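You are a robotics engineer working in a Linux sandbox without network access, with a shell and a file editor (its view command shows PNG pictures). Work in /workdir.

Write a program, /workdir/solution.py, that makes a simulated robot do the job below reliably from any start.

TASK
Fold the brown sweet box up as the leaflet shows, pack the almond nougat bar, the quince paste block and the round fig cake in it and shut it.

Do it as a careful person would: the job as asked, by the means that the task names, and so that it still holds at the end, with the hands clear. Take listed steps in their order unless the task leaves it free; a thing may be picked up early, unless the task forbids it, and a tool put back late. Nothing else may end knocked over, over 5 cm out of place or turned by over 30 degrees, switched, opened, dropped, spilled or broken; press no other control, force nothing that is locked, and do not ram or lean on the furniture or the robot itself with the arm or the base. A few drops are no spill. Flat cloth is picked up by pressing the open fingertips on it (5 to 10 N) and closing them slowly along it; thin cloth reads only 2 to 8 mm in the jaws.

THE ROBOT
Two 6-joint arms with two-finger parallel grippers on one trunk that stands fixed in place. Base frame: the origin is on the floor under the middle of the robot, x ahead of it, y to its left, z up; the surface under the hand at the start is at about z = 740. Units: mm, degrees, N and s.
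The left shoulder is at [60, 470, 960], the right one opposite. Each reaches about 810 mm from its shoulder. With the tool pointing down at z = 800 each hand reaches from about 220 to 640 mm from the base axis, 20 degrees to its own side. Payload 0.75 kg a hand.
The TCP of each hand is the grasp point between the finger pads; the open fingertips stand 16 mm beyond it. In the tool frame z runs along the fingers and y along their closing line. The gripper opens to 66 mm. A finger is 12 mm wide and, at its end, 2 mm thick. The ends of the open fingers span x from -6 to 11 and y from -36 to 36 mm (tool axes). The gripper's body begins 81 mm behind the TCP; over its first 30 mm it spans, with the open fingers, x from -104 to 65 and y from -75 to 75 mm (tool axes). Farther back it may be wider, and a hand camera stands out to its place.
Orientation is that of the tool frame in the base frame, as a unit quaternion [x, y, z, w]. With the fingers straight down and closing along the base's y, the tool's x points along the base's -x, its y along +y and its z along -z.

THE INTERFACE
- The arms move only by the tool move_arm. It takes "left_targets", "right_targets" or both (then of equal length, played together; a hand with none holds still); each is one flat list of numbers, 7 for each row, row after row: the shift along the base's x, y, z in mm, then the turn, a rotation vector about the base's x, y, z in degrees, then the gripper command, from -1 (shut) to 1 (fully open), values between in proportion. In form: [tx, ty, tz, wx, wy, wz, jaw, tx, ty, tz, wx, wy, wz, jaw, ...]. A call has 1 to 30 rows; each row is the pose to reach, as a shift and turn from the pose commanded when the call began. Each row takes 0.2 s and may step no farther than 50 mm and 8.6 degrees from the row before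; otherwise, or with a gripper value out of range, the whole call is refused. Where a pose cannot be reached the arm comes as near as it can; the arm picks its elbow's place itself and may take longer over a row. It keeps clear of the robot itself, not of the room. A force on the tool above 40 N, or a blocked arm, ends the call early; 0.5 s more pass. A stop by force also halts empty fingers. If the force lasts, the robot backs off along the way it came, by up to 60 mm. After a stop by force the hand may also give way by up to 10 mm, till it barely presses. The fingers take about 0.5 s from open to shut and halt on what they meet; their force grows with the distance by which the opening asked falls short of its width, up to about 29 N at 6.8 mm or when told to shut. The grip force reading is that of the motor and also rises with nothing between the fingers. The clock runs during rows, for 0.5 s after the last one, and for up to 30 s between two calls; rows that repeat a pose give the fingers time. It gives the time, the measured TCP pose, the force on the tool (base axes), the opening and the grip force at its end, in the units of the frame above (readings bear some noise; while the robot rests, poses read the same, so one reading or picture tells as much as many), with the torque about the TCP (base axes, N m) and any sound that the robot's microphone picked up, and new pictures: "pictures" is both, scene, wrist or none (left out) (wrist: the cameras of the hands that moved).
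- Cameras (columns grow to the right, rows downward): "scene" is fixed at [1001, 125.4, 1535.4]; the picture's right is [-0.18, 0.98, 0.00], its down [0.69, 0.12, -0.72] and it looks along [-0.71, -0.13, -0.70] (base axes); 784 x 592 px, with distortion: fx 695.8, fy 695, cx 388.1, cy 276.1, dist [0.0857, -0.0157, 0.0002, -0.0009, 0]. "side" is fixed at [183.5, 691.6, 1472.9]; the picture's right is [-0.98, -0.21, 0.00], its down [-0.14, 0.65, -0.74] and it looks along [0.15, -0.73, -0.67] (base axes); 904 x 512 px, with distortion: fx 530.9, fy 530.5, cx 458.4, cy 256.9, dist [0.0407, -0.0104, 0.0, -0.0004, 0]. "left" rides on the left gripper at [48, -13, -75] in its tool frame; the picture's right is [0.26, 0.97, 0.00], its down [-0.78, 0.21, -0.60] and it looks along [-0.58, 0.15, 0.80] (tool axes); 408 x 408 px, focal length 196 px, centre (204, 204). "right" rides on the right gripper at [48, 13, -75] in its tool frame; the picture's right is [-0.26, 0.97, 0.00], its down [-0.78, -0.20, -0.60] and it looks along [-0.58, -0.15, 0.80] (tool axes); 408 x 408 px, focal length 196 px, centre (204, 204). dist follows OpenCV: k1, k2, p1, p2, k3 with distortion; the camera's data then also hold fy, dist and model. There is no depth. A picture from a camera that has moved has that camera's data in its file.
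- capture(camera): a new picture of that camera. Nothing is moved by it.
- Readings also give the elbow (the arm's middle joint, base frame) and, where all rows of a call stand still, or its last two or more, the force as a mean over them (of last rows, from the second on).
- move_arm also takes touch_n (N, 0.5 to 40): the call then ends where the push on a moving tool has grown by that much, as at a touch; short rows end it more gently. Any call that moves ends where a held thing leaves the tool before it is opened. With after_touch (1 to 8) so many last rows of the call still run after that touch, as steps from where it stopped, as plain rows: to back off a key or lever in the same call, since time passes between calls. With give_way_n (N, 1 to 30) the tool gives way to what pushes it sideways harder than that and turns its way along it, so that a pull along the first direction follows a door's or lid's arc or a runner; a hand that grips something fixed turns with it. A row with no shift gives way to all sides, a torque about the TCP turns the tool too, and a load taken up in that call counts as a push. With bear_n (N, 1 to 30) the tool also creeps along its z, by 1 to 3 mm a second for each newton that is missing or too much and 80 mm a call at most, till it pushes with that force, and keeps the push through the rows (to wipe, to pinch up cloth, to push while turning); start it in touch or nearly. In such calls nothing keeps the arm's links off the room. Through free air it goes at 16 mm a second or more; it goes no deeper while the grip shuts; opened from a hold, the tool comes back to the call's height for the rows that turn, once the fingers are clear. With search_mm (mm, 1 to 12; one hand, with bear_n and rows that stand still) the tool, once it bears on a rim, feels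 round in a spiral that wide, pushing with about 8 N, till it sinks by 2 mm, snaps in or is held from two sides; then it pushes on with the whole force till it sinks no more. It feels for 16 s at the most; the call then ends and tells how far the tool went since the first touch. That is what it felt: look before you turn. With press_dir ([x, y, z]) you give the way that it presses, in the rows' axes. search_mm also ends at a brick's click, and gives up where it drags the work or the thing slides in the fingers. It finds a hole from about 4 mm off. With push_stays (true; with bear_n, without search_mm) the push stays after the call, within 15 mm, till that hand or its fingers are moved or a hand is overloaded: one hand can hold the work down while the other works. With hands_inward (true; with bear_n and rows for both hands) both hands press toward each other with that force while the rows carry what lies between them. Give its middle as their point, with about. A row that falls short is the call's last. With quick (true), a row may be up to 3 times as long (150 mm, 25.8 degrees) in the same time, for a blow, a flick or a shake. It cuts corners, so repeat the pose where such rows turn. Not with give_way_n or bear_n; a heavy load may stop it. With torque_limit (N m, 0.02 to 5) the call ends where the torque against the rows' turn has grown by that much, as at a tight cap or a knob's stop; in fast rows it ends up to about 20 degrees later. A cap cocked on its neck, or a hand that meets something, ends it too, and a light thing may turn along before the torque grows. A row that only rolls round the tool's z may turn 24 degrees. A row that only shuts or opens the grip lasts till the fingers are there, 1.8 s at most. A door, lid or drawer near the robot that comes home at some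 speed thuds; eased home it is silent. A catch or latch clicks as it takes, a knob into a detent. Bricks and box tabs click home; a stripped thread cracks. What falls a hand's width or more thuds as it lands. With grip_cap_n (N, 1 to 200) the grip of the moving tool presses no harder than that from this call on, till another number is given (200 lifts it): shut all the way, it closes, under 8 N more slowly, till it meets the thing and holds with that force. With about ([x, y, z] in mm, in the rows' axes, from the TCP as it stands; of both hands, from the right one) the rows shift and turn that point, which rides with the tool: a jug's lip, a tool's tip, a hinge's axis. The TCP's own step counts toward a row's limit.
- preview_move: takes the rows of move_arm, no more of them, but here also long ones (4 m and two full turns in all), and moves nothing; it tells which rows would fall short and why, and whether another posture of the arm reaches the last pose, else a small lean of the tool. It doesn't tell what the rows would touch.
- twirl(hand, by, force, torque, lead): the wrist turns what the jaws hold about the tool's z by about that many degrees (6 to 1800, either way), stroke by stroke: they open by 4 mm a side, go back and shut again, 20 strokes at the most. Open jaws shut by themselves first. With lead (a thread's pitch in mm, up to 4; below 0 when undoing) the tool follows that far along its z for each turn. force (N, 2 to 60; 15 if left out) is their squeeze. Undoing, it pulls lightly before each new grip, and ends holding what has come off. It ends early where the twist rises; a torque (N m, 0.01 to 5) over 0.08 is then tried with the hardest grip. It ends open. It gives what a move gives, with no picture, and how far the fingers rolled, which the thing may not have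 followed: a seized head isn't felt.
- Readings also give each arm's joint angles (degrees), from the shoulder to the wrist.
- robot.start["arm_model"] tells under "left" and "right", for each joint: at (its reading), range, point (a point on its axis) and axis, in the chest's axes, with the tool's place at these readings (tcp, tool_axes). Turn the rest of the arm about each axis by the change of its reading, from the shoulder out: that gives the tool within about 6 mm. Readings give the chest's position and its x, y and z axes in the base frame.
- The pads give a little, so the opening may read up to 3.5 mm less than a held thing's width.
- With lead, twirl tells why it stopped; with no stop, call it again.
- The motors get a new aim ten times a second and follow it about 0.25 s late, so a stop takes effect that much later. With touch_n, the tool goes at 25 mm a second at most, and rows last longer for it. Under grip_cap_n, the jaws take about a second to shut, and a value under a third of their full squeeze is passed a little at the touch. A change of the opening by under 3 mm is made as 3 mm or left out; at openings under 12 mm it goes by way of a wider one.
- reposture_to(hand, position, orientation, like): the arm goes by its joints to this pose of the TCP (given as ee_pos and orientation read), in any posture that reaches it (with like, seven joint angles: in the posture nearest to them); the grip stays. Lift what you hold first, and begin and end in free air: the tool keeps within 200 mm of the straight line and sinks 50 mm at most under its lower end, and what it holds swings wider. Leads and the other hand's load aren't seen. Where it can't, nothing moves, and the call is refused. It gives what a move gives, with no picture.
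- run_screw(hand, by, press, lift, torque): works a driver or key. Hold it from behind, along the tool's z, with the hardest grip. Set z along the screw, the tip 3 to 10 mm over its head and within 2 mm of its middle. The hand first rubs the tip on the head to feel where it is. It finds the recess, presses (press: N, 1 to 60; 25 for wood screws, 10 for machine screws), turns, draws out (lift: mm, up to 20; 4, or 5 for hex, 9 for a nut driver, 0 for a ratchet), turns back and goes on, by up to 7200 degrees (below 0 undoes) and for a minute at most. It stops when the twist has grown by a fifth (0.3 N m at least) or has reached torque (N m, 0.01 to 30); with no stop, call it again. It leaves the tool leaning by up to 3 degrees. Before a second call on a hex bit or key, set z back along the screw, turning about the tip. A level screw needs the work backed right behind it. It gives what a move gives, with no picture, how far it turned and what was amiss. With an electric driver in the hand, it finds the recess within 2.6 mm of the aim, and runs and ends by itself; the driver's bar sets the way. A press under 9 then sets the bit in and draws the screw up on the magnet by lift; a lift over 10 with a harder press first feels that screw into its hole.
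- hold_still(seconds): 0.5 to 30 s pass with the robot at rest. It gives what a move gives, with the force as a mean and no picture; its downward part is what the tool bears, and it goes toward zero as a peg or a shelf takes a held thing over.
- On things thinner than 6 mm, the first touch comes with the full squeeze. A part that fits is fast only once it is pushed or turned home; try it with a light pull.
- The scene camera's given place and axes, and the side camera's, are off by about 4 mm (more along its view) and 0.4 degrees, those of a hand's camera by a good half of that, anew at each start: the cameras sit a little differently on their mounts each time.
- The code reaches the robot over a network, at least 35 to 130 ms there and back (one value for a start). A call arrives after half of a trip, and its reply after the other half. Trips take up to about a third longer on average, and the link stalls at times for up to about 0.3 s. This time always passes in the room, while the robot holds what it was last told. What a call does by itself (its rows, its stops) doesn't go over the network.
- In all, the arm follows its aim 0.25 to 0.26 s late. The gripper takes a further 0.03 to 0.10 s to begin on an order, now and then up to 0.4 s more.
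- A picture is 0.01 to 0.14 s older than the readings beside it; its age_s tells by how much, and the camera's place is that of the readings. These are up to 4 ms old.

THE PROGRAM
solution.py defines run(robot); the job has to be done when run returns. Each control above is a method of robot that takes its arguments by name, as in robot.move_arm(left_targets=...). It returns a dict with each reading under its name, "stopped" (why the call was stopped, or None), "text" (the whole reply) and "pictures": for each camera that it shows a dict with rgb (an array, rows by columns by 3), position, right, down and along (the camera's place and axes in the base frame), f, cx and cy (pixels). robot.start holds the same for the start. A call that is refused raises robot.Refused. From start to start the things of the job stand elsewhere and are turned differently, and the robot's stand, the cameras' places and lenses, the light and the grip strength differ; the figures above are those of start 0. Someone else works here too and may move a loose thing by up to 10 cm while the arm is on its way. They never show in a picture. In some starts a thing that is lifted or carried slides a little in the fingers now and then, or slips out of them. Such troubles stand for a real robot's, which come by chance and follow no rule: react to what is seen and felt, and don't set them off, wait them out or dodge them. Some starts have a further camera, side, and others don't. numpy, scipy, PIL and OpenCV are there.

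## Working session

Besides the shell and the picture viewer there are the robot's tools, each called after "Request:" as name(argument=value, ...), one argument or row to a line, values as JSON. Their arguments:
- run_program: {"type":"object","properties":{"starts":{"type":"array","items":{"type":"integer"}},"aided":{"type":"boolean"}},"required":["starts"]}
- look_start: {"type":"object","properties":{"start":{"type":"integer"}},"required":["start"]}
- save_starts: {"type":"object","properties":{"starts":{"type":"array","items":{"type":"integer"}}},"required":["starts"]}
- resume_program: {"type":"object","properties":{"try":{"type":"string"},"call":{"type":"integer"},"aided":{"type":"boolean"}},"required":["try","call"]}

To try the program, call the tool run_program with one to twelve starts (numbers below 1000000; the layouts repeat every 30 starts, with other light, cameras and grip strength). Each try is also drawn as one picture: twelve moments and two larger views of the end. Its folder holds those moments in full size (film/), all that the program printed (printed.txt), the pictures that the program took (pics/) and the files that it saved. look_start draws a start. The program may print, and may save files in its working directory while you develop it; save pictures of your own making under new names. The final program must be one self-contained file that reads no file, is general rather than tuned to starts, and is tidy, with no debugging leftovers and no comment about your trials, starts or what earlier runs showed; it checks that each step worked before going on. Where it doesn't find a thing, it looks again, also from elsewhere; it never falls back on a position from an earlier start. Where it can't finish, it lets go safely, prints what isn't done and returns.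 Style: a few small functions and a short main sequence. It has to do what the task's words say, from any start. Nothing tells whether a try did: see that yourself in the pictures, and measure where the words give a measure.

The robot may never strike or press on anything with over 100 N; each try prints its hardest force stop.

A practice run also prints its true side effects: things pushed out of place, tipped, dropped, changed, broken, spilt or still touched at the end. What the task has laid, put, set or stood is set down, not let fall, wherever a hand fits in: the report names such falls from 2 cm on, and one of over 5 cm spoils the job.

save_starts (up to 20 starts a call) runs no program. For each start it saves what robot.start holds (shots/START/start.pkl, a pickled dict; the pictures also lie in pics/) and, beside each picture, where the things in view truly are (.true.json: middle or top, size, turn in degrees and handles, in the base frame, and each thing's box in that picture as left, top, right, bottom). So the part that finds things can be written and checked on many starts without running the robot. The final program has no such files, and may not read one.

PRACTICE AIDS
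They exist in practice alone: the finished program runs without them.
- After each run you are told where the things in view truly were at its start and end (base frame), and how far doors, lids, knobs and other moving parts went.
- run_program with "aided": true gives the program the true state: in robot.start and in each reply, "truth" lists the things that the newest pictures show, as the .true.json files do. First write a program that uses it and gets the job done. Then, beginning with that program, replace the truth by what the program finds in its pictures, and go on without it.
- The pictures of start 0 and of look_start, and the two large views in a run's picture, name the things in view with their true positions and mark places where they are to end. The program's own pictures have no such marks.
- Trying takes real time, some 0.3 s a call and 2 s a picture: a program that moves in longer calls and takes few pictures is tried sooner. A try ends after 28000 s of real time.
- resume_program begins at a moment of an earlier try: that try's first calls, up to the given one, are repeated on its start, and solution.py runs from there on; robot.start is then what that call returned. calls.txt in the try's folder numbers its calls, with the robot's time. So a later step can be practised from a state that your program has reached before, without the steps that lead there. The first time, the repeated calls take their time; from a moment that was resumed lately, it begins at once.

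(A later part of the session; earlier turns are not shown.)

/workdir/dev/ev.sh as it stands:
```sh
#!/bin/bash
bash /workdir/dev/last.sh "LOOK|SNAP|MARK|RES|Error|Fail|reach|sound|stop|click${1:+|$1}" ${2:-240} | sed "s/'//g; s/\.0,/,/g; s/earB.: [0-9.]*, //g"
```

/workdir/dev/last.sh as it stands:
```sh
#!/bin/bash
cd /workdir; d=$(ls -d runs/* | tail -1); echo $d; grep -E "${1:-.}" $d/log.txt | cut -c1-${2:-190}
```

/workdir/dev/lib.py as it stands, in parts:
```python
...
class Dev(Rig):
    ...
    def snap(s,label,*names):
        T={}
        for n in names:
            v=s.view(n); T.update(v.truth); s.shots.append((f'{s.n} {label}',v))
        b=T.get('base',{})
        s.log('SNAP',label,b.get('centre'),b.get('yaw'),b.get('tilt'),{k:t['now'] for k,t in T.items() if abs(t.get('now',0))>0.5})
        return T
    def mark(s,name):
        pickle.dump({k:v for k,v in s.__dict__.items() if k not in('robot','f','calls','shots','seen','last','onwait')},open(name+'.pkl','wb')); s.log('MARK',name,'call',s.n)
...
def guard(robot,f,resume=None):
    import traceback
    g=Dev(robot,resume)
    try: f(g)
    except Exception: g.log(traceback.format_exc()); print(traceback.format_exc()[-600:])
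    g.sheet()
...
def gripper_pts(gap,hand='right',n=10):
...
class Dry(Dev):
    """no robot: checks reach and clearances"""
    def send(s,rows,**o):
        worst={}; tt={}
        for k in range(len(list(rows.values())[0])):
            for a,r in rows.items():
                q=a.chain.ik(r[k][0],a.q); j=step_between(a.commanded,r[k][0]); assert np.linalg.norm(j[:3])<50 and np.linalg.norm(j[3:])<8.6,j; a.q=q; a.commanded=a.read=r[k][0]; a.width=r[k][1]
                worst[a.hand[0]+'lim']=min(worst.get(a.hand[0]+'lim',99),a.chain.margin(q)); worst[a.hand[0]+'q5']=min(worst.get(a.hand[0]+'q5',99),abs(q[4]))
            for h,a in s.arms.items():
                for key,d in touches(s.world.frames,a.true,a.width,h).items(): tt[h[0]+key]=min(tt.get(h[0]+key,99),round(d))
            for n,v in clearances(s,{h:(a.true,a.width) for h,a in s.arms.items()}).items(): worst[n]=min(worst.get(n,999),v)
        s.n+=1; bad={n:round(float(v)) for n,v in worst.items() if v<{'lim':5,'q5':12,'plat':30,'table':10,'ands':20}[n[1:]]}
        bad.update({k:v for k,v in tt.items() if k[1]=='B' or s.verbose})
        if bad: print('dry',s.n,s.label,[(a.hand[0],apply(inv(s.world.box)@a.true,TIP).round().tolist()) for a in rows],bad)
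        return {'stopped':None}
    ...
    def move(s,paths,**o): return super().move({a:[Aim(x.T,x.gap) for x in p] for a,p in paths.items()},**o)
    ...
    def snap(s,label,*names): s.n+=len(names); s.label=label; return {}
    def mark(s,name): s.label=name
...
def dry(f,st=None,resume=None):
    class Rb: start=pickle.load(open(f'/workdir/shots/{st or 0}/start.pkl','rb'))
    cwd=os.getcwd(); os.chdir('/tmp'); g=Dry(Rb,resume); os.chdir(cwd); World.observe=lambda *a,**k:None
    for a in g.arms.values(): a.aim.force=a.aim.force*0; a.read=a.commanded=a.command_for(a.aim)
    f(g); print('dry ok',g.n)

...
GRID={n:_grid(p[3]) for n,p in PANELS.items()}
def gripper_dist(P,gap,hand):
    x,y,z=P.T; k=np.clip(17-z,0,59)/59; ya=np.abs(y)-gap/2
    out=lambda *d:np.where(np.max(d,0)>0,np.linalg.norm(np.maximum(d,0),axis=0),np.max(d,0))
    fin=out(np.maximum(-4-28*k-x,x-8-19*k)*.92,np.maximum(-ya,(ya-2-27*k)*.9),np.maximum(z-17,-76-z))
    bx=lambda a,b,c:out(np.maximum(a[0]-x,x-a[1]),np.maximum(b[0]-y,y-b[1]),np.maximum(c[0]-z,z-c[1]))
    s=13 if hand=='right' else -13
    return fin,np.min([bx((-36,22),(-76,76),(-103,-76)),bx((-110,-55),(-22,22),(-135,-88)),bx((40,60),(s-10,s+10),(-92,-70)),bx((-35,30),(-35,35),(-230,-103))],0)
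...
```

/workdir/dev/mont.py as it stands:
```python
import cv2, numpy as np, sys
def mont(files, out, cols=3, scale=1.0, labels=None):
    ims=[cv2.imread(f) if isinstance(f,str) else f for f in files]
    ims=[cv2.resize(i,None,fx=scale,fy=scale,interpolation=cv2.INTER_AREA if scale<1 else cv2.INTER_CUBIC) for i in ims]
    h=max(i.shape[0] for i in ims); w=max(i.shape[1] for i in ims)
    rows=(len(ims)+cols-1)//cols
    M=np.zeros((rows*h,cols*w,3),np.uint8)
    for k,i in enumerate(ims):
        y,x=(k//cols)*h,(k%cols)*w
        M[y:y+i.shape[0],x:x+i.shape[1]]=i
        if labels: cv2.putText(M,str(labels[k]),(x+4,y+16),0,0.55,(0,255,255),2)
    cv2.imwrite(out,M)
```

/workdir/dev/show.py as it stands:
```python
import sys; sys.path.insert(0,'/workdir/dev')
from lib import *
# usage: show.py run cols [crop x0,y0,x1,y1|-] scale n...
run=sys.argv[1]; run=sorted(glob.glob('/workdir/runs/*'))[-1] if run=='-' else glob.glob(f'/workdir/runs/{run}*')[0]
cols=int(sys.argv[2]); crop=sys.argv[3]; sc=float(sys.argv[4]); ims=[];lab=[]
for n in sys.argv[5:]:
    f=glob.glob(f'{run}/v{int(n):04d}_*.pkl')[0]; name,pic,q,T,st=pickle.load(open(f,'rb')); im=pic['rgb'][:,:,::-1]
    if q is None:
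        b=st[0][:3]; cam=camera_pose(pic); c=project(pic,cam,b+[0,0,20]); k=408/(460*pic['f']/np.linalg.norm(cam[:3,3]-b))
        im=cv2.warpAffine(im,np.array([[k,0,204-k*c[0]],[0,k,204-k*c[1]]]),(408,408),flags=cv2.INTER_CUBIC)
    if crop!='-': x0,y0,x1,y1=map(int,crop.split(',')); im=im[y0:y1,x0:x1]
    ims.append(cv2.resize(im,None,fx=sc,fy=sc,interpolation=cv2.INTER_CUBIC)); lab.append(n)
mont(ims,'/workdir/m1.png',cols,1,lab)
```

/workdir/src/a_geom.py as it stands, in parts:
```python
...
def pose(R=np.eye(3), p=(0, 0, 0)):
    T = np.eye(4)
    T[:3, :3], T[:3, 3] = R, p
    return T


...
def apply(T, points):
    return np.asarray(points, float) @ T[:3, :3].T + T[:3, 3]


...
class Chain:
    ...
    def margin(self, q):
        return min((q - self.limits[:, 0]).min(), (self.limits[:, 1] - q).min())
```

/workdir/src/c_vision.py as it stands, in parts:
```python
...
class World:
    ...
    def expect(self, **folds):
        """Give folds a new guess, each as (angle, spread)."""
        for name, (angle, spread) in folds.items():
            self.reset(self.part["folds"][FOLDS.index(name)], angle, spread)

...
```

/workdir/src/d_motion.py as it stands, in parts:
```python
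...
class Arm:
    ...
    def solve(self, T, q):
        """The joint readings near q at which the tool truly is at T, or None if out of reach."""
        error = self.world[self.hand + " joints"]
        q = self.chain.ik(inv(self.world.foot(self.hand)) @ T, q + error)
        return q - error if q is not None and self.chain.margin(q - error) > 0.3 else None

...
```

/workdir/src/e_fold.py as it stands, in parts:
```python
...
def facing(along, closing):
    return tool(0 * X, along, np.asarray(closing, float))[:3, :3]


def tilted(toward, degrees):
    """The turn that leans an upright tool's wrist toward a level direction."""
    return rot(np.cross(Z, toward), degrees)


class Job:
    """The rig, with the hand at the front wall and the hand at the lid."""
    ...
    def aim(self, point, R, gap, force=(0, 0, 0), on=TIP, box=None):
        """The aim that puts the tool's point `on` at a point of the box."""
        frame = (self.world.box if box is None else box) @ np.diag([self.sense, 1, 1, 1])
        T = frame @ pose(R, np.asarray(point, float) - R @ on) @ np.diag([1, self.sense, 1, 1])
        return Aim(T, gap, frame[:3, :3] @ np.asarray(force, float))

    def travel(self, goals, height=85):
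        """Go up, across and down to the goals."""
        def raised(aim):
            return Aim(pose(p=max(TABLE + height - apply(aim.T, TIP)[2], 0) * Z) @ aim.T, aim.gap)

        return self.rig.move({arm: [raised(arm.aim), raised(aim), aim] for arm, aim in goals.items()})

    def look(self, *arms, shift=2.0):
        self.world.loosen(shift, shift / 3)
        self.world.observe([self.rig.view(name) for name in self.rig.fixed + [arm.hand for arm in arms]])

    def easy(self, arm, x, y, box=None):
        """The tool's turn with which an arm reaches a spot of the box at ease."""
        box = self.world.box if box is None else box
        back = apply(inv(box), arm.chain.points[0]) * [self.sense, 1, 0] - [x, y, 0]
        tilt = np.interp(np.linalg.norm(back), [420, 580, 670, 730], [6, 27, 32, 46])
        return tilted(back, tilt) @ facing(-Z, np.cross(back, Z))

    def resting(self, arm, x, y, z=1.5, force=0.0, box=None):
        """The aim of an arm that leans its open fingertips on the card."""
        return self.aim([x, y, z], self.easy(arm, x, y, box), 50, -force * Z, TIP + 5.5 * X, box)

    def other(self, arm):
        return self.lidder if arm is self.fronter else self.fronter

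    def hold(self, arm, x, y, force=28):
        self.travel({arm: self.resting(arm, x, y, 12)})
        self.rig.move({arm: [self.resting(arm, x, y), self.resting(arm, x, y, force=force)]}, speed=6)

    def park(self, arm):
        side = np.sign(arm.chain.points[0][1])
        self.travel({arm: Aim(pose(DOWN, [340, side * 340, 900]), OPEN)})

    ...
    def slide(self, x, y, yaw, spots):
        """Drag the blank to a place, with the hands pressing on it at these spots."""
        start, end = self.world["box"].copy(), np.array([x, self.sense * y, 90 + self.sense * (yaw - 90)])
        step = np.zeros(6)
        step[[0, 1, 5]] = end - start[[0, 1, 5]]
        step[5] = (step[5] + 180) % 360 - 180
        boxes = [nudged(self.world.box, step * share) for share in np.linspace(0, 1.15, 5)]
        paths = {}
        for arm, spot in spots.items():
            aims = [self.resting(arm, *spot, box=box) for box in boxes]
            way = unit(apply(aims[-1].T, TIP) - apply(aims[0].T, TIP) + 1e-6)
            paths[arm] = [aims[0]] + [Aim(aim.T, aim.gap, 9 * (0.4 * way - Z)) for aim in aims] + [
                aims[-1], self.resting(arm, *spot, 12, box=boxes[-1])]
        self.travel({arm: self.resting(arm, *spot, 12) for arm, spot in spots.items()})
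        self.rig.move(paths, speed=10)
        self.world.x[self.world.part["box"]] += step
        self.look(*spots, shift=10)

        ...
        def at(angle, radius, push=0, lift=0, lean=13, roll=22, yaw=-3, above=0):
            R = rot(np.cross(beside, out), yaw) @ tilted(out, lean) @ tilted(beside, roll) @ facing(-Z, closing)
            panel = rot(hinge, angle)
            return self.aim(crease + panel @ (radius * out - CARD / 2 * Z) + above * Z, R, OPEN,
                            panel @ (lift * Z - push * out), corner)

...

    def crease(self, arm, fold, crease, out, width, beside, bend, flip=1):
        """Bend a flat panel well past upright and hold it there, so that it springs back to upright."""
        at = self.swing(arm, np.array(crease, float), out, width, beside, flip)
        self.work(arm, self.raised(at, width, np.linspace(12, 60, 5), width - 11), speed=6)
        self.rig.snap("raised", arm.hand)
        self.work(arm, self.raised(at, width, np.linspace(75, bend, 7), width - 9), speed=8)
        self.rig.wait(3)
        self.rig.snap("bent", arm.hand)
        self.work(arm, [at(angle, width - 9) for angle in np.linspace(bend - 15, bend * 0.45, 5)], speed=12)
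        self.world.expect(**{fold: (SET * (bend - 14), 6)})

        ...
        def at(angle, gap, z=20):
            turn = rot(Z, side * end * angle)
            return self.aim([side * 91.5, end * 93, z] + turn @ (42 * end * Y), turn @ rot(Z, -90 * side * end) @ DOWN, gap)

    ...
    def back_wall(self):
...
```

```bash
cd /workdir && python - <<'EOF'
s=open('/workdir/src/e_fold.py').read()
i=s.index('    def easy(self'); k=s.index('    def other(self')
s=s[:i]+'''    def resting(self, arm, x, y, tilt=None, z=1.5, force=0.0, box=None):
        """The aim of open fingertips on the card. The wrist leans toward its shoulder, or by `tilt` along the box."""
        box = self.world.box if box is None else box
        back = apply(inv(box), arm.chain.points[0]) * [self.sense, 1, 0] - [x, y, 0]
        if tilt is None:
            tilt = np.interp(np.linalg.norm(back), [420, 580, 670, 730], [6, 27, 32, 46])
        else:
            back[0] = 0
        R = tilted(back, tilt) @ facing(-Z, np.cross(back, Z))
        return self.aim([x, y, z], R, 50, -force * Z, TIP + 5.5 * X, box)

'''+s[k:]
s=s.replace('''    def hold(self, arm, x, y, force=28):
        self.travel({arm: self.resting(arm, x, y, 12)})
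        self.rig.move({arm: [self.resting(arm, x, y), self.resting(arm, x, y, force=force)]}, speed=6)''','''    def hold(self, arm, *spot, force=25):
        self.travel({arm: self.resting(arm, *spot, z=12)})
        self.rig.move({arm: [self.resting(arm, *spot), self.resting(arm, *spot, force=force)]}, speed=6)''')
s=s.replace("*spot, 12","*spot, z=12")
open('/workdir/src/e_fold.py','w').write(s)
s=open('/workdir/dev/lib.py').read()
s=s.replace("abs(q[4]))","abs(q[4]),abs(q[4]+s.world[a.hand+' joints'][4]))")
open('/workdir/dev/lib.py','w').write(s)
EOF
cat > solution.py <<'EOF'
import sys; sys.path.insert(0,'/workdir/dev')
from lib import *
def main(g):
    j=Job(g); F,H=j.fronter,j.lidder
    g.world.expect(front=(90,.5),top=(85,3),inner=(95,3),sideR=(90,.3),sideL=(90,.3),earFR=(90,.1),earFL=(90,.1))
    j.look(F)
    j.slide(370,-150,0,{F:(10,0),H:(0,250)}); g.mark('slid')
    j.hold(F,10,0)
    j.back_wall()
    j.hold(F,-10,185,35); g.snap('held','scene'); j.look(H); g.mark('back')
    j.crease(H,'wingR',[87,280,0],X,44.5,Y,165,-1); j.look(H); g.mark('wingR')
    j.slide(430,-260,0,{F:(-10,170,30),H:(0,330)})
    j.hold(F,-10,190,30); j.look(H); g.mark('slid2')
    j.crease(H,'wingL',[-87,280,0],-X,44.5,Y,165,-1); j.look(H); g.mark('wingL')
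    j.crease(H,'flap',[-20,332.5,0],Y,44,-X,108); j.look(H); g.mark('flap')
    j.park(H); j.park(F)
    g.snap('end','scene','side'); g.mark('lid')
P='/workdir/runs/028_start19/inner.pkl'
def run(robot): guard(robot,main,P)
if __name__=='__main__': Dry.verbose=True; dry(main,19,P)
EOF
python solution.py 2>&1| cut -c1-200 | grep -v '^  '; python - <<'EOF'
import sys; sys.path.insert(0,'/workdir/dev')
from lib import *
d=pickle.load(open('/workdir/runs/028_start19/inner.pkl','rb')); w=d['world']; print(w['left joints'],w['right joints'],w.chains['left'].limits.T)
EOF
```

```text
dry 177  [('r', [-6.0, -163.0, 27.0]), ('l', [-11.0, 65.0, 35.0])] {'lf:lid': 1, 'rf:top': -10, 'rf:inner': -10, 'rf:front': -10, 'rf:earFR': -5, 'lf:earBL': -11, 'rf:earFL': -5}
dry 185 slid [('l', [-45.0, 340.0, 13.0]), ('r', [14.0, 7.0, 6.0])] {'lf:flap': -1}
dry 191 back [('l', [-38.0, 382.0, 3.0]), ('r', [14.0, 7.0, 6.0])] {'lf:flap': 0}
dry 194 flat [('r', [-7.0, 198.0, 27.0])] {'lf:flap': 0}
dry 195 flat [('r', [-7.0, 198.0, 16.0])] {'lf:flap': 0}
dry 213 wingR [('r', [66.0, 50.0, 32.0]), ('l', [78.0, 190.0, 38.0])] {'lf:lid': 1, 'rf:earBR': -10, 'lf:wingR': -10, 'rf:sideR': -11}
dry 223 slid2 [('l', [-108.0, 278.0, 42.0])] {'hands': 5}
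dry 225 slid2 [('l', [-93.0, 266.0, 17.0]), ('r', [-5.0, 203.0, 14.0])] {'lq5': 11}
dry 228 raised [('l', [-14.0, 268.0, 31.0]), ('r', [-5.0, 203.0, 14.0])] {'hands': 9}
dry 231 bent [('l', [-65.0, 266.0, 62.0]), ('r', [-5.0, 203.0, 14.0])] {'hands': 6}
dry 235 wingL [('l', [-17.0, 352.0, 19.0])] {'hands': 17}
dry 237 wingL [('l', [-10.0, 313.0, 49.0]), ('r', [-5.0, 203.0, 14.0])] {'hands': 17}
dry 239 raised [('l', [-11.0, 283.0, 54.0]), ('r', [-5.0, 203.0, 14.0])] {'hands': 1}
dry 242 bent [('l', [-6.0, 322.0, 54.0]), ('r', [-5.0, 203.0, 14.0])] {'hands': 8}
dry ok 249
[-0.1  0.1 -0.2  0.3 -0.4  0.1] [ 0.2 -0.   0.6 -0.4 -3.2  1.1] [[-175. -104.    2. -175. -105. -175.]
 [ 175.   70.  178.  175.  126.  175.]]
```

```bash
cd /workdir && cat >> dev/lib.py <<'EOF'
def search_hold(j,holder,step,xs,ys,tilts=(10,20,28,35,42),top=6):
    from scipy.spatial import cKDTree
    g=j.rig; wk=j.other(holder); rec=[]; send=g.send
    def rs(rows,**o):
        for T,gap in rows.get(wk,[]):
            q=wk.chain.ik(T,wk.q); wk.q=q; wk.read=wk.commanded=T; rec.append(apply(pose(p=-7*Z)@wk.true,np.vstack(gripper_pts(gap,wk.hand,3))))
        return {'stopped':None}
    g.send=rs; fr=j.world.frames; step(); g.send=send; tree=cKDTree(np.vstack(rec[len(rec)//4:])); out=[]
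    for x in xs:
      for y in ys:
        for t in tilts:
          for az in range(0,360,15):
            d=rot(Z,az)@X
            if d[1]*np.sign(holder.chain.points[0][1])<.3: continue
            for fl in(1,-1):
                a=j.aim([x,y,1.5],tilted(d,t)@facing(-Z,fl*np.cross(d,Z)),50,on=TIP+5.5*fl*X)
                P=apply(a.T,np.vstack(gripper_pts(50,holder.hand,3))); c=tree.query(P)[0].min()
                if c<15: continue
                pc=99
                for n in NAMES:
                    if abs(fr[n][2,2])<.9: pc=min(pc,*[v.min() for v in gripper_dist(apply(inv(a.T)@fr[n],GRID[n]),50,holder.hand)])
                if pc<6 or P[:,2].min()<738: continue
                q=None
                for q6 in(0,120,-120):
                    q0=holder.q.copy(); q0[3:]=0,50,q6; q=holder.solve(a.T,q0)
                    if q is not None: break
                if q is None or holder.chain.margin(q)<9 or abs(q[4])<18: continue
                out.append((round(c),round(pc),x,y,t,az,fl,round(holder.chain.margin(q))))
    for o in sorted(out,reverse=True)[:top]: print('hands,panel,x,y,tilt,az,flip,margin',o)
EOF
python - <<'EOF'
s=open('/workdir/src/e_fold.py').read()
s=s.replace("bend, flip=1):","bend, flip=1, lean=13, roll=22):")
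s=s.replace("np.linspace(12, 60, 5), width - 11)","np.linspace(12, 60, 5), width - 9, lean, roll)").replace("np.linspace(75, bend, 7), width - 9)","np.linspace(75, bend, 7), width - 9, lean, roll)")
s=s.replace("[at(angle, width - 9) for","[at(angle, width - 7, 0, 0, lean, roll) for")
open('/workdir/src/e_fold.py','w').write(s)
EOF
cat > /tmp/s.py <<'EOF'
import sys; sys.path.insert(0,'/workdir/dev')
from lib import *
def main(g):
    j=Job(g); F,H=j.fronter,j.lidder; w=g.world
    w.expect(front=(90,.5),top=(85,3),inner=(95,3),sideR=(90,.3),sideL=(90,.3),earFR=(90,.1),earFL=(90,.1))
    w.x[:2]=370,-150; j.park(H); j.park(F)
    search_hold(j,F,lambda:j.crease(H,'wingR',[87,280,0],X,44.5,Y,165,-1,25),(-40,-20,0,20),(185,)); print()
    w.x[:2]=430,-260; j.park(H)
    search_hold(j,F,lambda:j.crease(H,'wingL',[-87,280,0],-X,44.5,Y,165,-1,22,18),(-10,10,30,45),(185,)); print(); j.park(H)
    search_hold(j,F,lambda:j.crease(H,'flap',[0,332.5,0],Y,44,-X,108,1,32,8),(-10,10,30),(190,))
dry(main,19,'/workdir/runs/028_start19/inner.pkl')
EOF
time python /tmp/s.py
```

```text
hands,panel,x,y,tilt,az,flip,margin (77, 7, -20, 185, 35, 255, -1, 25)
hands,panel,x,y,tilt,az,flip,margin (75, 7, -40, 185, 35, 270, -1, 25)
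hands,panel,x,y,tilt,az,flip,margin (75, 6, -20, 185, 35, 270, -1, 23)
hands,panel,x,y,tilt,az,flip,margin (67, 18, -40, 185, 28, 270, -1, 24)
hands,panel,x,y,tilt,az,flip,margin (67, 12, -20, 185, 28, 255, -1, 24)
hands,panel,x,y,tilt,az,flip,margin (65, 9, 0, 185, 28, 255, -1, 22)

hands,panel,x,y,tilt,az,flip,margin (68, 7, 10, 185, 35, 285, -1, 21)
hands,panel,x,y,tilt,az,flip,margin (67, 7, 30, 185, 35, 270, -1, 22)
hands,panel,x,y,tilt,az,flip,margin (64, 8, 30, 185, 42, 270, 1, 22)
hands,panel,x,y,tilt,az,flip,margin (60, 13, 30, 185, 28, 270, -1, 22)
hands,panel,x,y,tilt,az,flip,margin (57, 8, 10, 185, 28, 285, -1, 21)
hands,panel,x,y,tilt,az,flip,margin (56, 7, 10, 185, 35, 270, -1, 25)

hands,panel,x,y,tilt,az,flip,margin (73, 10, 30, 190, 35, 270, -1, 22)
hands,panel,x,y,tilt,az,flip,margin (71, 8, 10, 190, 35, 270, -1, 24)
hands,panel,x,y,tilt,az,flip,margin (70, 9, -10, 190, 35, 255, -1, 29)
hands,panel,x,y,tilt,az,flip,margin (69, 8, -10, 190, 35, 270, -1, 27)
hands,panel,x,y,tilt,az,flip,margin (67, 8, 10, 190, 35, 285, -1, 20)
hands,panel,x,y,tilt,az,flip,margin (65, 7, 30, 190, 42, 270, 1, 22)
dry ok 185
real	0m7.015s
user	0m7.186s
sys	0m0.028s
```

```bash
cd /workdir && python - <<'EOF'
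s=open('/workdir/src/e_fold.py').read()
i=s.index('    def resting(self'); k=s.index('    def other(self')
s=s[:i]+'''    def resting(self, arm, x, y, tilt=28, z=1.5, force=0.0, box=None):
        """The aim of open fingertips on the card, with the wrist leaning toward its own end of the blank."""
        back = Y if arm is self.lidder else -Y
        R = tilted(back, tilt) @ facing(-Z, np.cross(Z, back))
        return self.aim([x, y, z], R, 50, -force * Z, TIP - 5.5 * X, box)

'''+s[k:]
open('/workdir/src/e_fold.py','w').write(s)
EOF
cat > solution.py <<'EOF'
import sys; sys.path.insert(0,'/workdir/dev')
from lib import *
def main(g):
    j=Job(g); F,H=j.fronter,j.lidder
    g.world.expect(front=(90,.5),top=(85,3),inner=(95,3),sideR=(90,.3),sideL=(90,.3),earFR=(90,.1),earFL=(90,.1))
    j.look(F); j.park(H)
    j.slide(370,-150,0,{F:(0,-35,20),H:(0,250,10)}); g.mark('slid')
    j.hold(F,0,-20,20)
    j.back_wall()
    j.hold(F,-20,185); g.snap('held','scene'); j.look(H); g.mark('back')
    j.crease(H,'wingR',[87,280,0],X,44.5,Y,165,-1,25); j.look(H); g.mark('wingR')
    j.slide(430,-260,0,{F:(0,170),H:(0,330,20)})
    j.hold(F,20,190); j.look(H); g.mark('slid2')
    j.crease(H,'wingL',[-87,280,0],-X,44.5,Y,165,-1,22,18); j.look(H); g.mark('wingL')
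    j.crease(H,'flap',[0,332.5,0],Y,44,-X,108,1,32,8); j.look(H); g.mark('flap')
    j.park(H); j.park(F)
    g.snap('end','scene','side'); g.mark('lid')
P='/workdir/runs/028_start19/inner.pkl'
def run(robot): guard(robot,main,P)
if __name__=='__main__': Dry.verbose=True; dry(main,19,P)
EOF
python solution.py 2>&1| cut -c1-200 | grep -v '^  '
```

```text
dry 178  [('r', [-22.0, -198.0, 25.0]), ('l', [-13.0, 64.0, 35.0])] {'lf:lid': 1, 'rf:top': -12, 'rf:inner': -12, 'rf:front': -10, 'rf:earFR': -7, 'rf:earFL': -7, 'lf:earBL': -11}
dry 186 slid [('l', [-45.0, 340.0, 13.0]), ('r', [1.0, -11.0, 7.0])] {'lf:flap': -1}
dry 192 back [('l', [-38.0, 382.0, 3.0]), ('r', [1.0, -11.0, 7.0])] {'lf:flap': 0}
dry 195 flat [('r', [-20.0, 196.0, 22.0])] {'lf:flap': 0}
dry 196 flat [('r', [-18.0, 199.0, 15.0])] {'lf:flap': 0}
dry 213 wingR [('r', [76.0, 50.0, 33.0]), ('l', [75.0, 189.0, 39.0])] {'lf:lid': 1, 'rf:earBR': -9, 'lf:wingR': -10, 'rf:sideR': -10, 'rB:sideR': 5, 'rB:top': 3, 'rB:inner': 3, 'rB:front': 4}
dry 224 slid2 [('l', [-93.0, 266.0, 17.0]), ('r', [25.0, 203.0, 14.0])] {'lq5': 11}
dry ok 248
```

Request:
resume_program(
  try="028_start19",
  call=172,
  aided=true,
)

```text
start 19: the program ran to its end; ended at 506 s after 76 calls; force stops 0; side effects: none; picture: runs/029_start19/film.png
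truly, at the start (base frame, mm): brown sweet box middle [404.0, -196.0, 741.0], turned -3.0 degrees; almond nougat bar middle [308.0, -535.0, 750.0], turned -124.0 degrees; brown sweet box inside top [404.0, -194.0, 743.0], turned -3.0 degrees; quince paste block middle [447.0, -585.0, 751.0], turned -19.0 degrees; round fig cake middle [399.0, 275.0, 751.0], turned 48.0 degrees; brown sweet box left lid wing middle [307.0, 54.0, 741.0], turned to 0.0 degrees (shut 90.0, open 0.0); brown sweet box left back ear middle [292.0, -68.0, 741.0], turned to 0.0 degrees (shut 90.0, open 0.0); brown sweet box lid middle [415.0, 45.0, 741.0], turned to 0.0 degrees (shut 90.0, open 0.0); brown sweet box back wall middle [409.0, -72.0, 741.0], turned to -0.0 degrees (shut 90.0, open 0.0); brown sweet box left side middle [286.0, -190.0, 741.0], turned to 0.0 degrees (shut 90.0, open 0.0); brown sweet box lid flap middle [420.0, 159.0, 741.0], turned to 0.0 degrees (shut 90.0, open 0.0); brown sweet box right lid wing middle [523.0, 44.0, 741.0], turned to 0.0 degrees (shut 90.0, open 0.0); brown sweet box right back ear middle [527.0, -79.0, 741.0], turned to 0.0 degrees (shut 90.0, open 0.0); brown sweet box inner wall middle [395.0, -378.0, 741.0], turned to -0.0 degrees (shut 90.0, open 0.0); brown sweet box wall top middle [396.0, -349.0, 741.0], turned to -0.0 degrees (shut 90.0, open 0.0); brown sweet box front wall middle [398.0, -319.0, 741.0], turned to -0.0 degrees (shut 90.0, open 0.0)
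truly, at the end (base frame, mm): brown sweet box middle [405.0, -272.0, 742.0], turned -1.0 degrees; almond nougat bar middle [308.0, -535.0, 750.0], turned -124.0 degrees; brown sweet box inside top [405.0, -270.0, 744.0], turned -1.0 degrees; quince paste block middle [447.0, -585.0, 751.0], turned -19.0 degrees; round fig cake middle [397.0, 405.0, 751.0], turned 57.0 degrees; brown sweet box wall top middle [404.0, -366.0, 795.0], turned to 81.7 degrees (shut 90.0, open 0.0); brown sweet box inner wall middle [404.0, -362.0, 769.0], turned to 97.5 degrees (shut 90.0, open 0.0); brown sweet box left side middle [313.0, -270.0, 769.0], turned to 89.1 degrees (shut 90.0, open 0.0); brown sweet box front wall middle [404.0, -369.0, 768.0], turned to 89.5 degrees (shut 90.0, open 0.0); brown sweet box left back ear middle [343.0, -171.0, 770.0], turned to 76.2 degrees (shut 90.0, open 0.0); brown sweet box right side middle [497.0, -273.0, 769.0], turned to 89.4 degrees (shut 90.0, open 0.0); brown sweet box right back ear middle [470.0, -173.0, 770.0], turned to 77.5 degrees (shut 90.0, open 0.0); brown sweet box back wall middle [407.0, -148.0, 742.0], turned to -2.2 degrees (shut 90.0, open 0.0); brown sweet box lid flap middle [411.0, 72.0, 765.0], turned to 58.9 degrees (shut 90.0, open 0.0); brown sweet box left lid wing middle [322.0, -26.0, 765.0], turned to 89.4 degrees (shut 90.0, open 0.0); brown sweet box lid middle [409.0, -30.0, 744.0], turned to 3.1 degrees (shut 90.0, open 0.0)
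truly, parts that move: brown sweet box left lid wing turns from 90 (shut) to 0 (open) degrees: 0 at the start, 0 to 156.3 on the way, 89.4 at the end; brown sweet box left back ear turns from 90 (shut) to 0 (open) degrees: 0 at the start, 0 to 76.4 on the way, 76.2 at the end; brown sweet box lid turns from 90 (shut) to 0 (open) degrees: 0 at the start, 0 to 9.8 on the way, 3.1 at the end; brown sweet box back wall turns from 90 (shut) to 0 (open) degrees: -0 at the start, -2.2 to 1.7 on the way, -2.2 at the end; brown sweet box left side turns from 90 (shut) to 0 (open) degrees: 0 at the start, 0 to 90 on the way, 89.1 at the end; brown sweet box lid flap turns from 90 (shut) to 0 (open) degrees: 0 at the start, 0 to 105.7 on the way, 58.9 at the end; brown sweet box right lid wing turns from 90 (shut) to 0 (open) degrees: 0 at the start, 0 to 150.5 on the way, 85.5 at the end; brown sweet box right back ear turns from 90 (shut) to 0 (open) degrees: 0 at the start, 0 to 77.7 on the way, 77.5 at the end
```

```bash
cd /workdir && sed -i 's#s/earB.: \[0-9.\]\*, //g#s/\\(earF.\\|front\\|top\\|inner\\|side.\\)\\(: \\|=\\)[-0-9.\\/?]*,\\? \\?//g#' dev/ev.sh && bash dev/ev.sh '' 330
```

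```text
runs/029_start19
[175 t=0 w=3] LOOK box [387.4  -2.4   1.1] err [ 3.6 -0.5 -0. ] earBR=75/77.5 earBL=71/76.3
[182 t=369.4 w=22] LOOK box [ 371.9 -156.6    0.4] err [4.4 0.6 0.1] back=0/-1.1 earBR=75/? earBL=71/76.0
[182 t=369.4 w=22] MARK slid call 182
[190 t=393.4 w=57] SNAP back [368, -157, 741.0] 0.0 0 {earBL: 76.4, earBR: 77.7, lid: 9.8}
[193 t=404.2 w=69] SNAP flat [368, -157, 741.0] 0.0 0 {flap: 1, earBL: 76.4, earBR: 77.7}
[197 t=414.8 w=83] SNAP held [363, -160, 742.0] -1.0 0 {flap: 1, lid: 0.6, back: -0.7, earBL: 76.3, }
[200 t=414.8 w=85] LOOK box [ 368.5 -159.4   -0.3] err [5.5 0.6 0.3] earBR=75/77.6 earBL=72/76.3
[200 t=414.8 w=85] MARK back call 200
[204 t=427.9 w=104] SNAP raised [368, -157, 742.0] 2.0 0 {wingR: 45.2, lid: 0.9, back: -1.2, earBL: 76.3, earBR: 77.6, flap: 1, }
[207 t=431.4 w=114] SNAP bent [369, -157, 742.0] 2.0 0 {wingR: 150.5, lid: 0.9, back: -1.2, flap: 1, earBL: 76.3, earBR: 77.6, }
[211 t=437.9 w=120] LOOK box [ 373.7 -157.2    2. ] err [5.  0.3 0.1] back=0/-1.2 earBR=75/77.6 wingR=88/85.7 earBL=72/76.3
[211 t=437.9 w=120] MARK wingR call 211
[217 t=447.8 w=133] LOOK box [ 417.7 -261.4   -0.8] err [5.6 1.2 0.3] back=0/-2.1 lid=0/2.9 earBR=75/77.5 wingR=88/85.6 earBL=72/76.2
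[222 t=452.9 w=139] LOOK box [ 417.8 -262.    -0.7] err [5.7 0.7 0.4] back=0/-2.2 lid=0/1.7 earBR=75/77.5 wingR=88/85.6 earBL=72/76.2
[222 t=452.9 w=139] MARK slid2 call 222
[226 t=464.3 w=154] SNAP raised [412, -263, 742.0] -1.0 0 {wingL: 47.4, lid: 1.7, back: -2.2, wingR: 85.5, earBR: 77.5, earBL: 76.2, }
[229 t=467.9 w=164] SNAP bent [412, -263, 742.0] -1.0 0 {wingL: 156.3, lid: 1.7, back: -2.2, wingR: 85.5, earBR: 77.5, earBL: 76.2, }
[233 t=474.2 w=170] LOOK box [ 417.1 -262.1   -0.9] err [5.5 0.6 0.3] back=0/-2.2 lid=0/1.7 earBR=75/77.5 wingR=88/85.5 earBL=72/76.2 wingL=91/89.5
[233 t=474.2 w=170] MARK wingL call 233
[237 t=487.7 w=188] SNAP raised [412, -263, 742.0] -1.0 0 {flap: 56.2, lid: 1.7, back: -2.2, wingR: 85.5, earBR: 77.5, wingL: 89.5, earBL: 76.2, }
[240 t=490.1 w=198] SNAP bent [412, -263, 742.0] -1.0 0 {flap: 105.7, lid: 1.7, back: -2.2, wingR: 85.5, earBR: 77.5, wingL: 89.5, earBL: 76.2, }
[244 t=495.8 w=203] LOOK box [ 417.2 -263.    -1. ] err [ 5.7 -0.1  0.3] back=0/-2.2 lid=0/1.7 flap=59/59.0 earBR=75/77.5 wingR=88/85.5 earBL=72/76.2 wingL=91/89.5
[244 t=495.8 w=203] MARK flap call 244
[248 t=505.7 w=214] SNAP end [405, -272, 742.0] -1.0 0 {earBL: 76.2, earBR: 77.5, back: -2.2, flap: 58.9, wingL: 89.4, lid: 3.1}
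[248 t=505.7 w=214] MARK lid call 248
```

```bash
cd /workdir && python dev/show.py - 4 - 0.9 190 197 207 247 && grep -E '^\[(18[5-9]|19[0-6]|24[56])' runs/029_start19/log.txt | cut -c1-130
```

```text
[185 t=378.9 w=32]   l 19 tip [-35.9 351.5  14.2] miss [ 3.2 -0.7 -0. ] w 65.0 0.1 F [-0.3 -0.6  0.9]  
[186 t=383.3 w=38]   l 19 tip [-48.2 343.9   8.7] miss [ 0.4 -0.8 -0. ] w 66.1 3.4 F [-6.  13.5  6. ]  
[186 t=383.3 w=38]   r 19 tip [ -1.5 -17.    3.3] miss [-1.5 -2.2 -0.1] w 49.4 0.2 F [ -4.1 -10.9  26.4]  
[187 t=390.0 w=49]   l 30 tip [-49.6 212.6 230.8] miss [ -2.1 147.8 -39.8] w 65.0 0.2 F [ 0.2 -1.  -1.4]  
[187 t=390.0 w=49]   r 30 tip [ -1.4 -16.8   3.3] miss [-1.4 -1.9 -0.1] w 49.4 0.0 F [-2.8 -2.7 29.6]  
[188 t=393.4 w=53]   l 14 tip [-52.3  61.7 271.1] miss [-4.9 -3.1  0.5] w 65.0 0.0 F [-2.5  5.4 -1.2]  
[188 t=393.4 w=53]   r 14 tip [ -1.4 -16.8   3.4] miss [-1.4 -1.9  0. ] w 49.4 0.3 F [-2.6 -2.7 27.8]  
[190 t=393.4 w=57] SNAP back [368.0, -157.0, 741.0] 0.0 0 {'inner': 97.5, 'front': 89.5, 'top': 81.7, 'sideL': 89.1, 'sideR': 89.4
[191 t=402.8 w=66]   l 30 tip [-39.2 374.4  53.4] miss [ 0.8 -7.1 51.9] w 65.0 0.1 F [-0.6 -0.8  2.1]  
[191 t=402.8 w=66]   r 30 tip [ -1.2 -16.7   3.3] miss [-1.2 -1.8 -0.1] w 49.4 0.4 F [-1.9 -0.6 31.4]  
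[192 t=404.2 w=68]   l 4 tip [-39.2 381.2   2.6] miss [ 0.8 -0.3  1.1] w 65.0 0.0 F [-0.3 -1.   2. ]  
[192 t=404.2 w=68]   r 4 tip [ -1.2 -16.7   3.4] miss [-1.2 -1.8  0. ] w 49.4 0.1 F [-2.2 -1.3 32.4]  
[193 t=404.2 w=69] SNAP flat [368.0, -157.0, 741.0] 0.0 0 {'flap': 1.0, 'inner': 97.5, 'front': 89.5, 'top': 81.7, 'sideL': 89.1, 
[195 t=412.7 w=79]   r 20 tip [-24.  190.1  11. ] miss [-4.   0.3 -3.6] w 49.4 0.0 F [-2.2 -2.3  1.1]  
[196 t=414.8 w=82]   r 7 tip [-21.7 191.7   4.1] miss [-1.7  1.8  0. ] w 49.4 0.0 F [ 1.2  2.1 25.2]  
[245 t=500.1 w=207]   l 15 tip [-90.3 602.9 141.3] miss [-0.3  1.2 -0.7] w 65.7 0.0 F [ 3.8 -1.5 -0.1]  
[246 t=505.7 w=212]   r 25 tip [-79.1 -79.6 141.3] miss [-0.7 -1.3 -1.4] w 66.1 0.2 F [ 1.3  1.9 -1. ]  
```

View /workdir/m1.png

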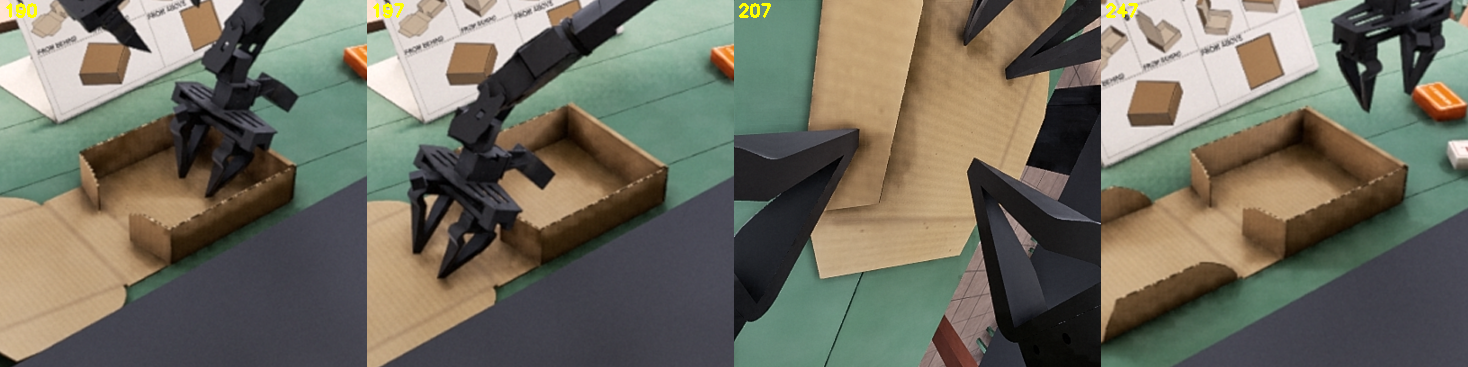

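```bash
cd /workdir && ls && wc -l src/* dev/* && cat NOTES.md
```

```text
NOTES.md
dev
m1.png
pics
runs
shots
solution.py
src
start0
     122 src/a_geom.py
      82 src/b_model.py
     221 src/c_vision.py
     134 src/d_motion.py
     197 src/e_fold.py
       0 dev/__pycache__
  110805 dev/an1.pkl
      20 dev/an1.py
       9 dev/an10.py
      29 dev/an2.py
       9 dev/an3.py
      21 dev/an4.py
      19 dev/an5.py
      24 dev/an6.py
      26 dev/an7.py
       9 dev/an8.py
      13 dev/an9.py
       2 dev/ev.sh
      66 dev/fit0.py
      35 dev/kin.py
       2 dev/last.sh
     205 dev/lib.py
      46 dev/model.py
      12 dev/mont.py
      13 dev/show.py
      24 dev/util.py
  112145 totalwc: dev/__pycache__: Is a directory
```

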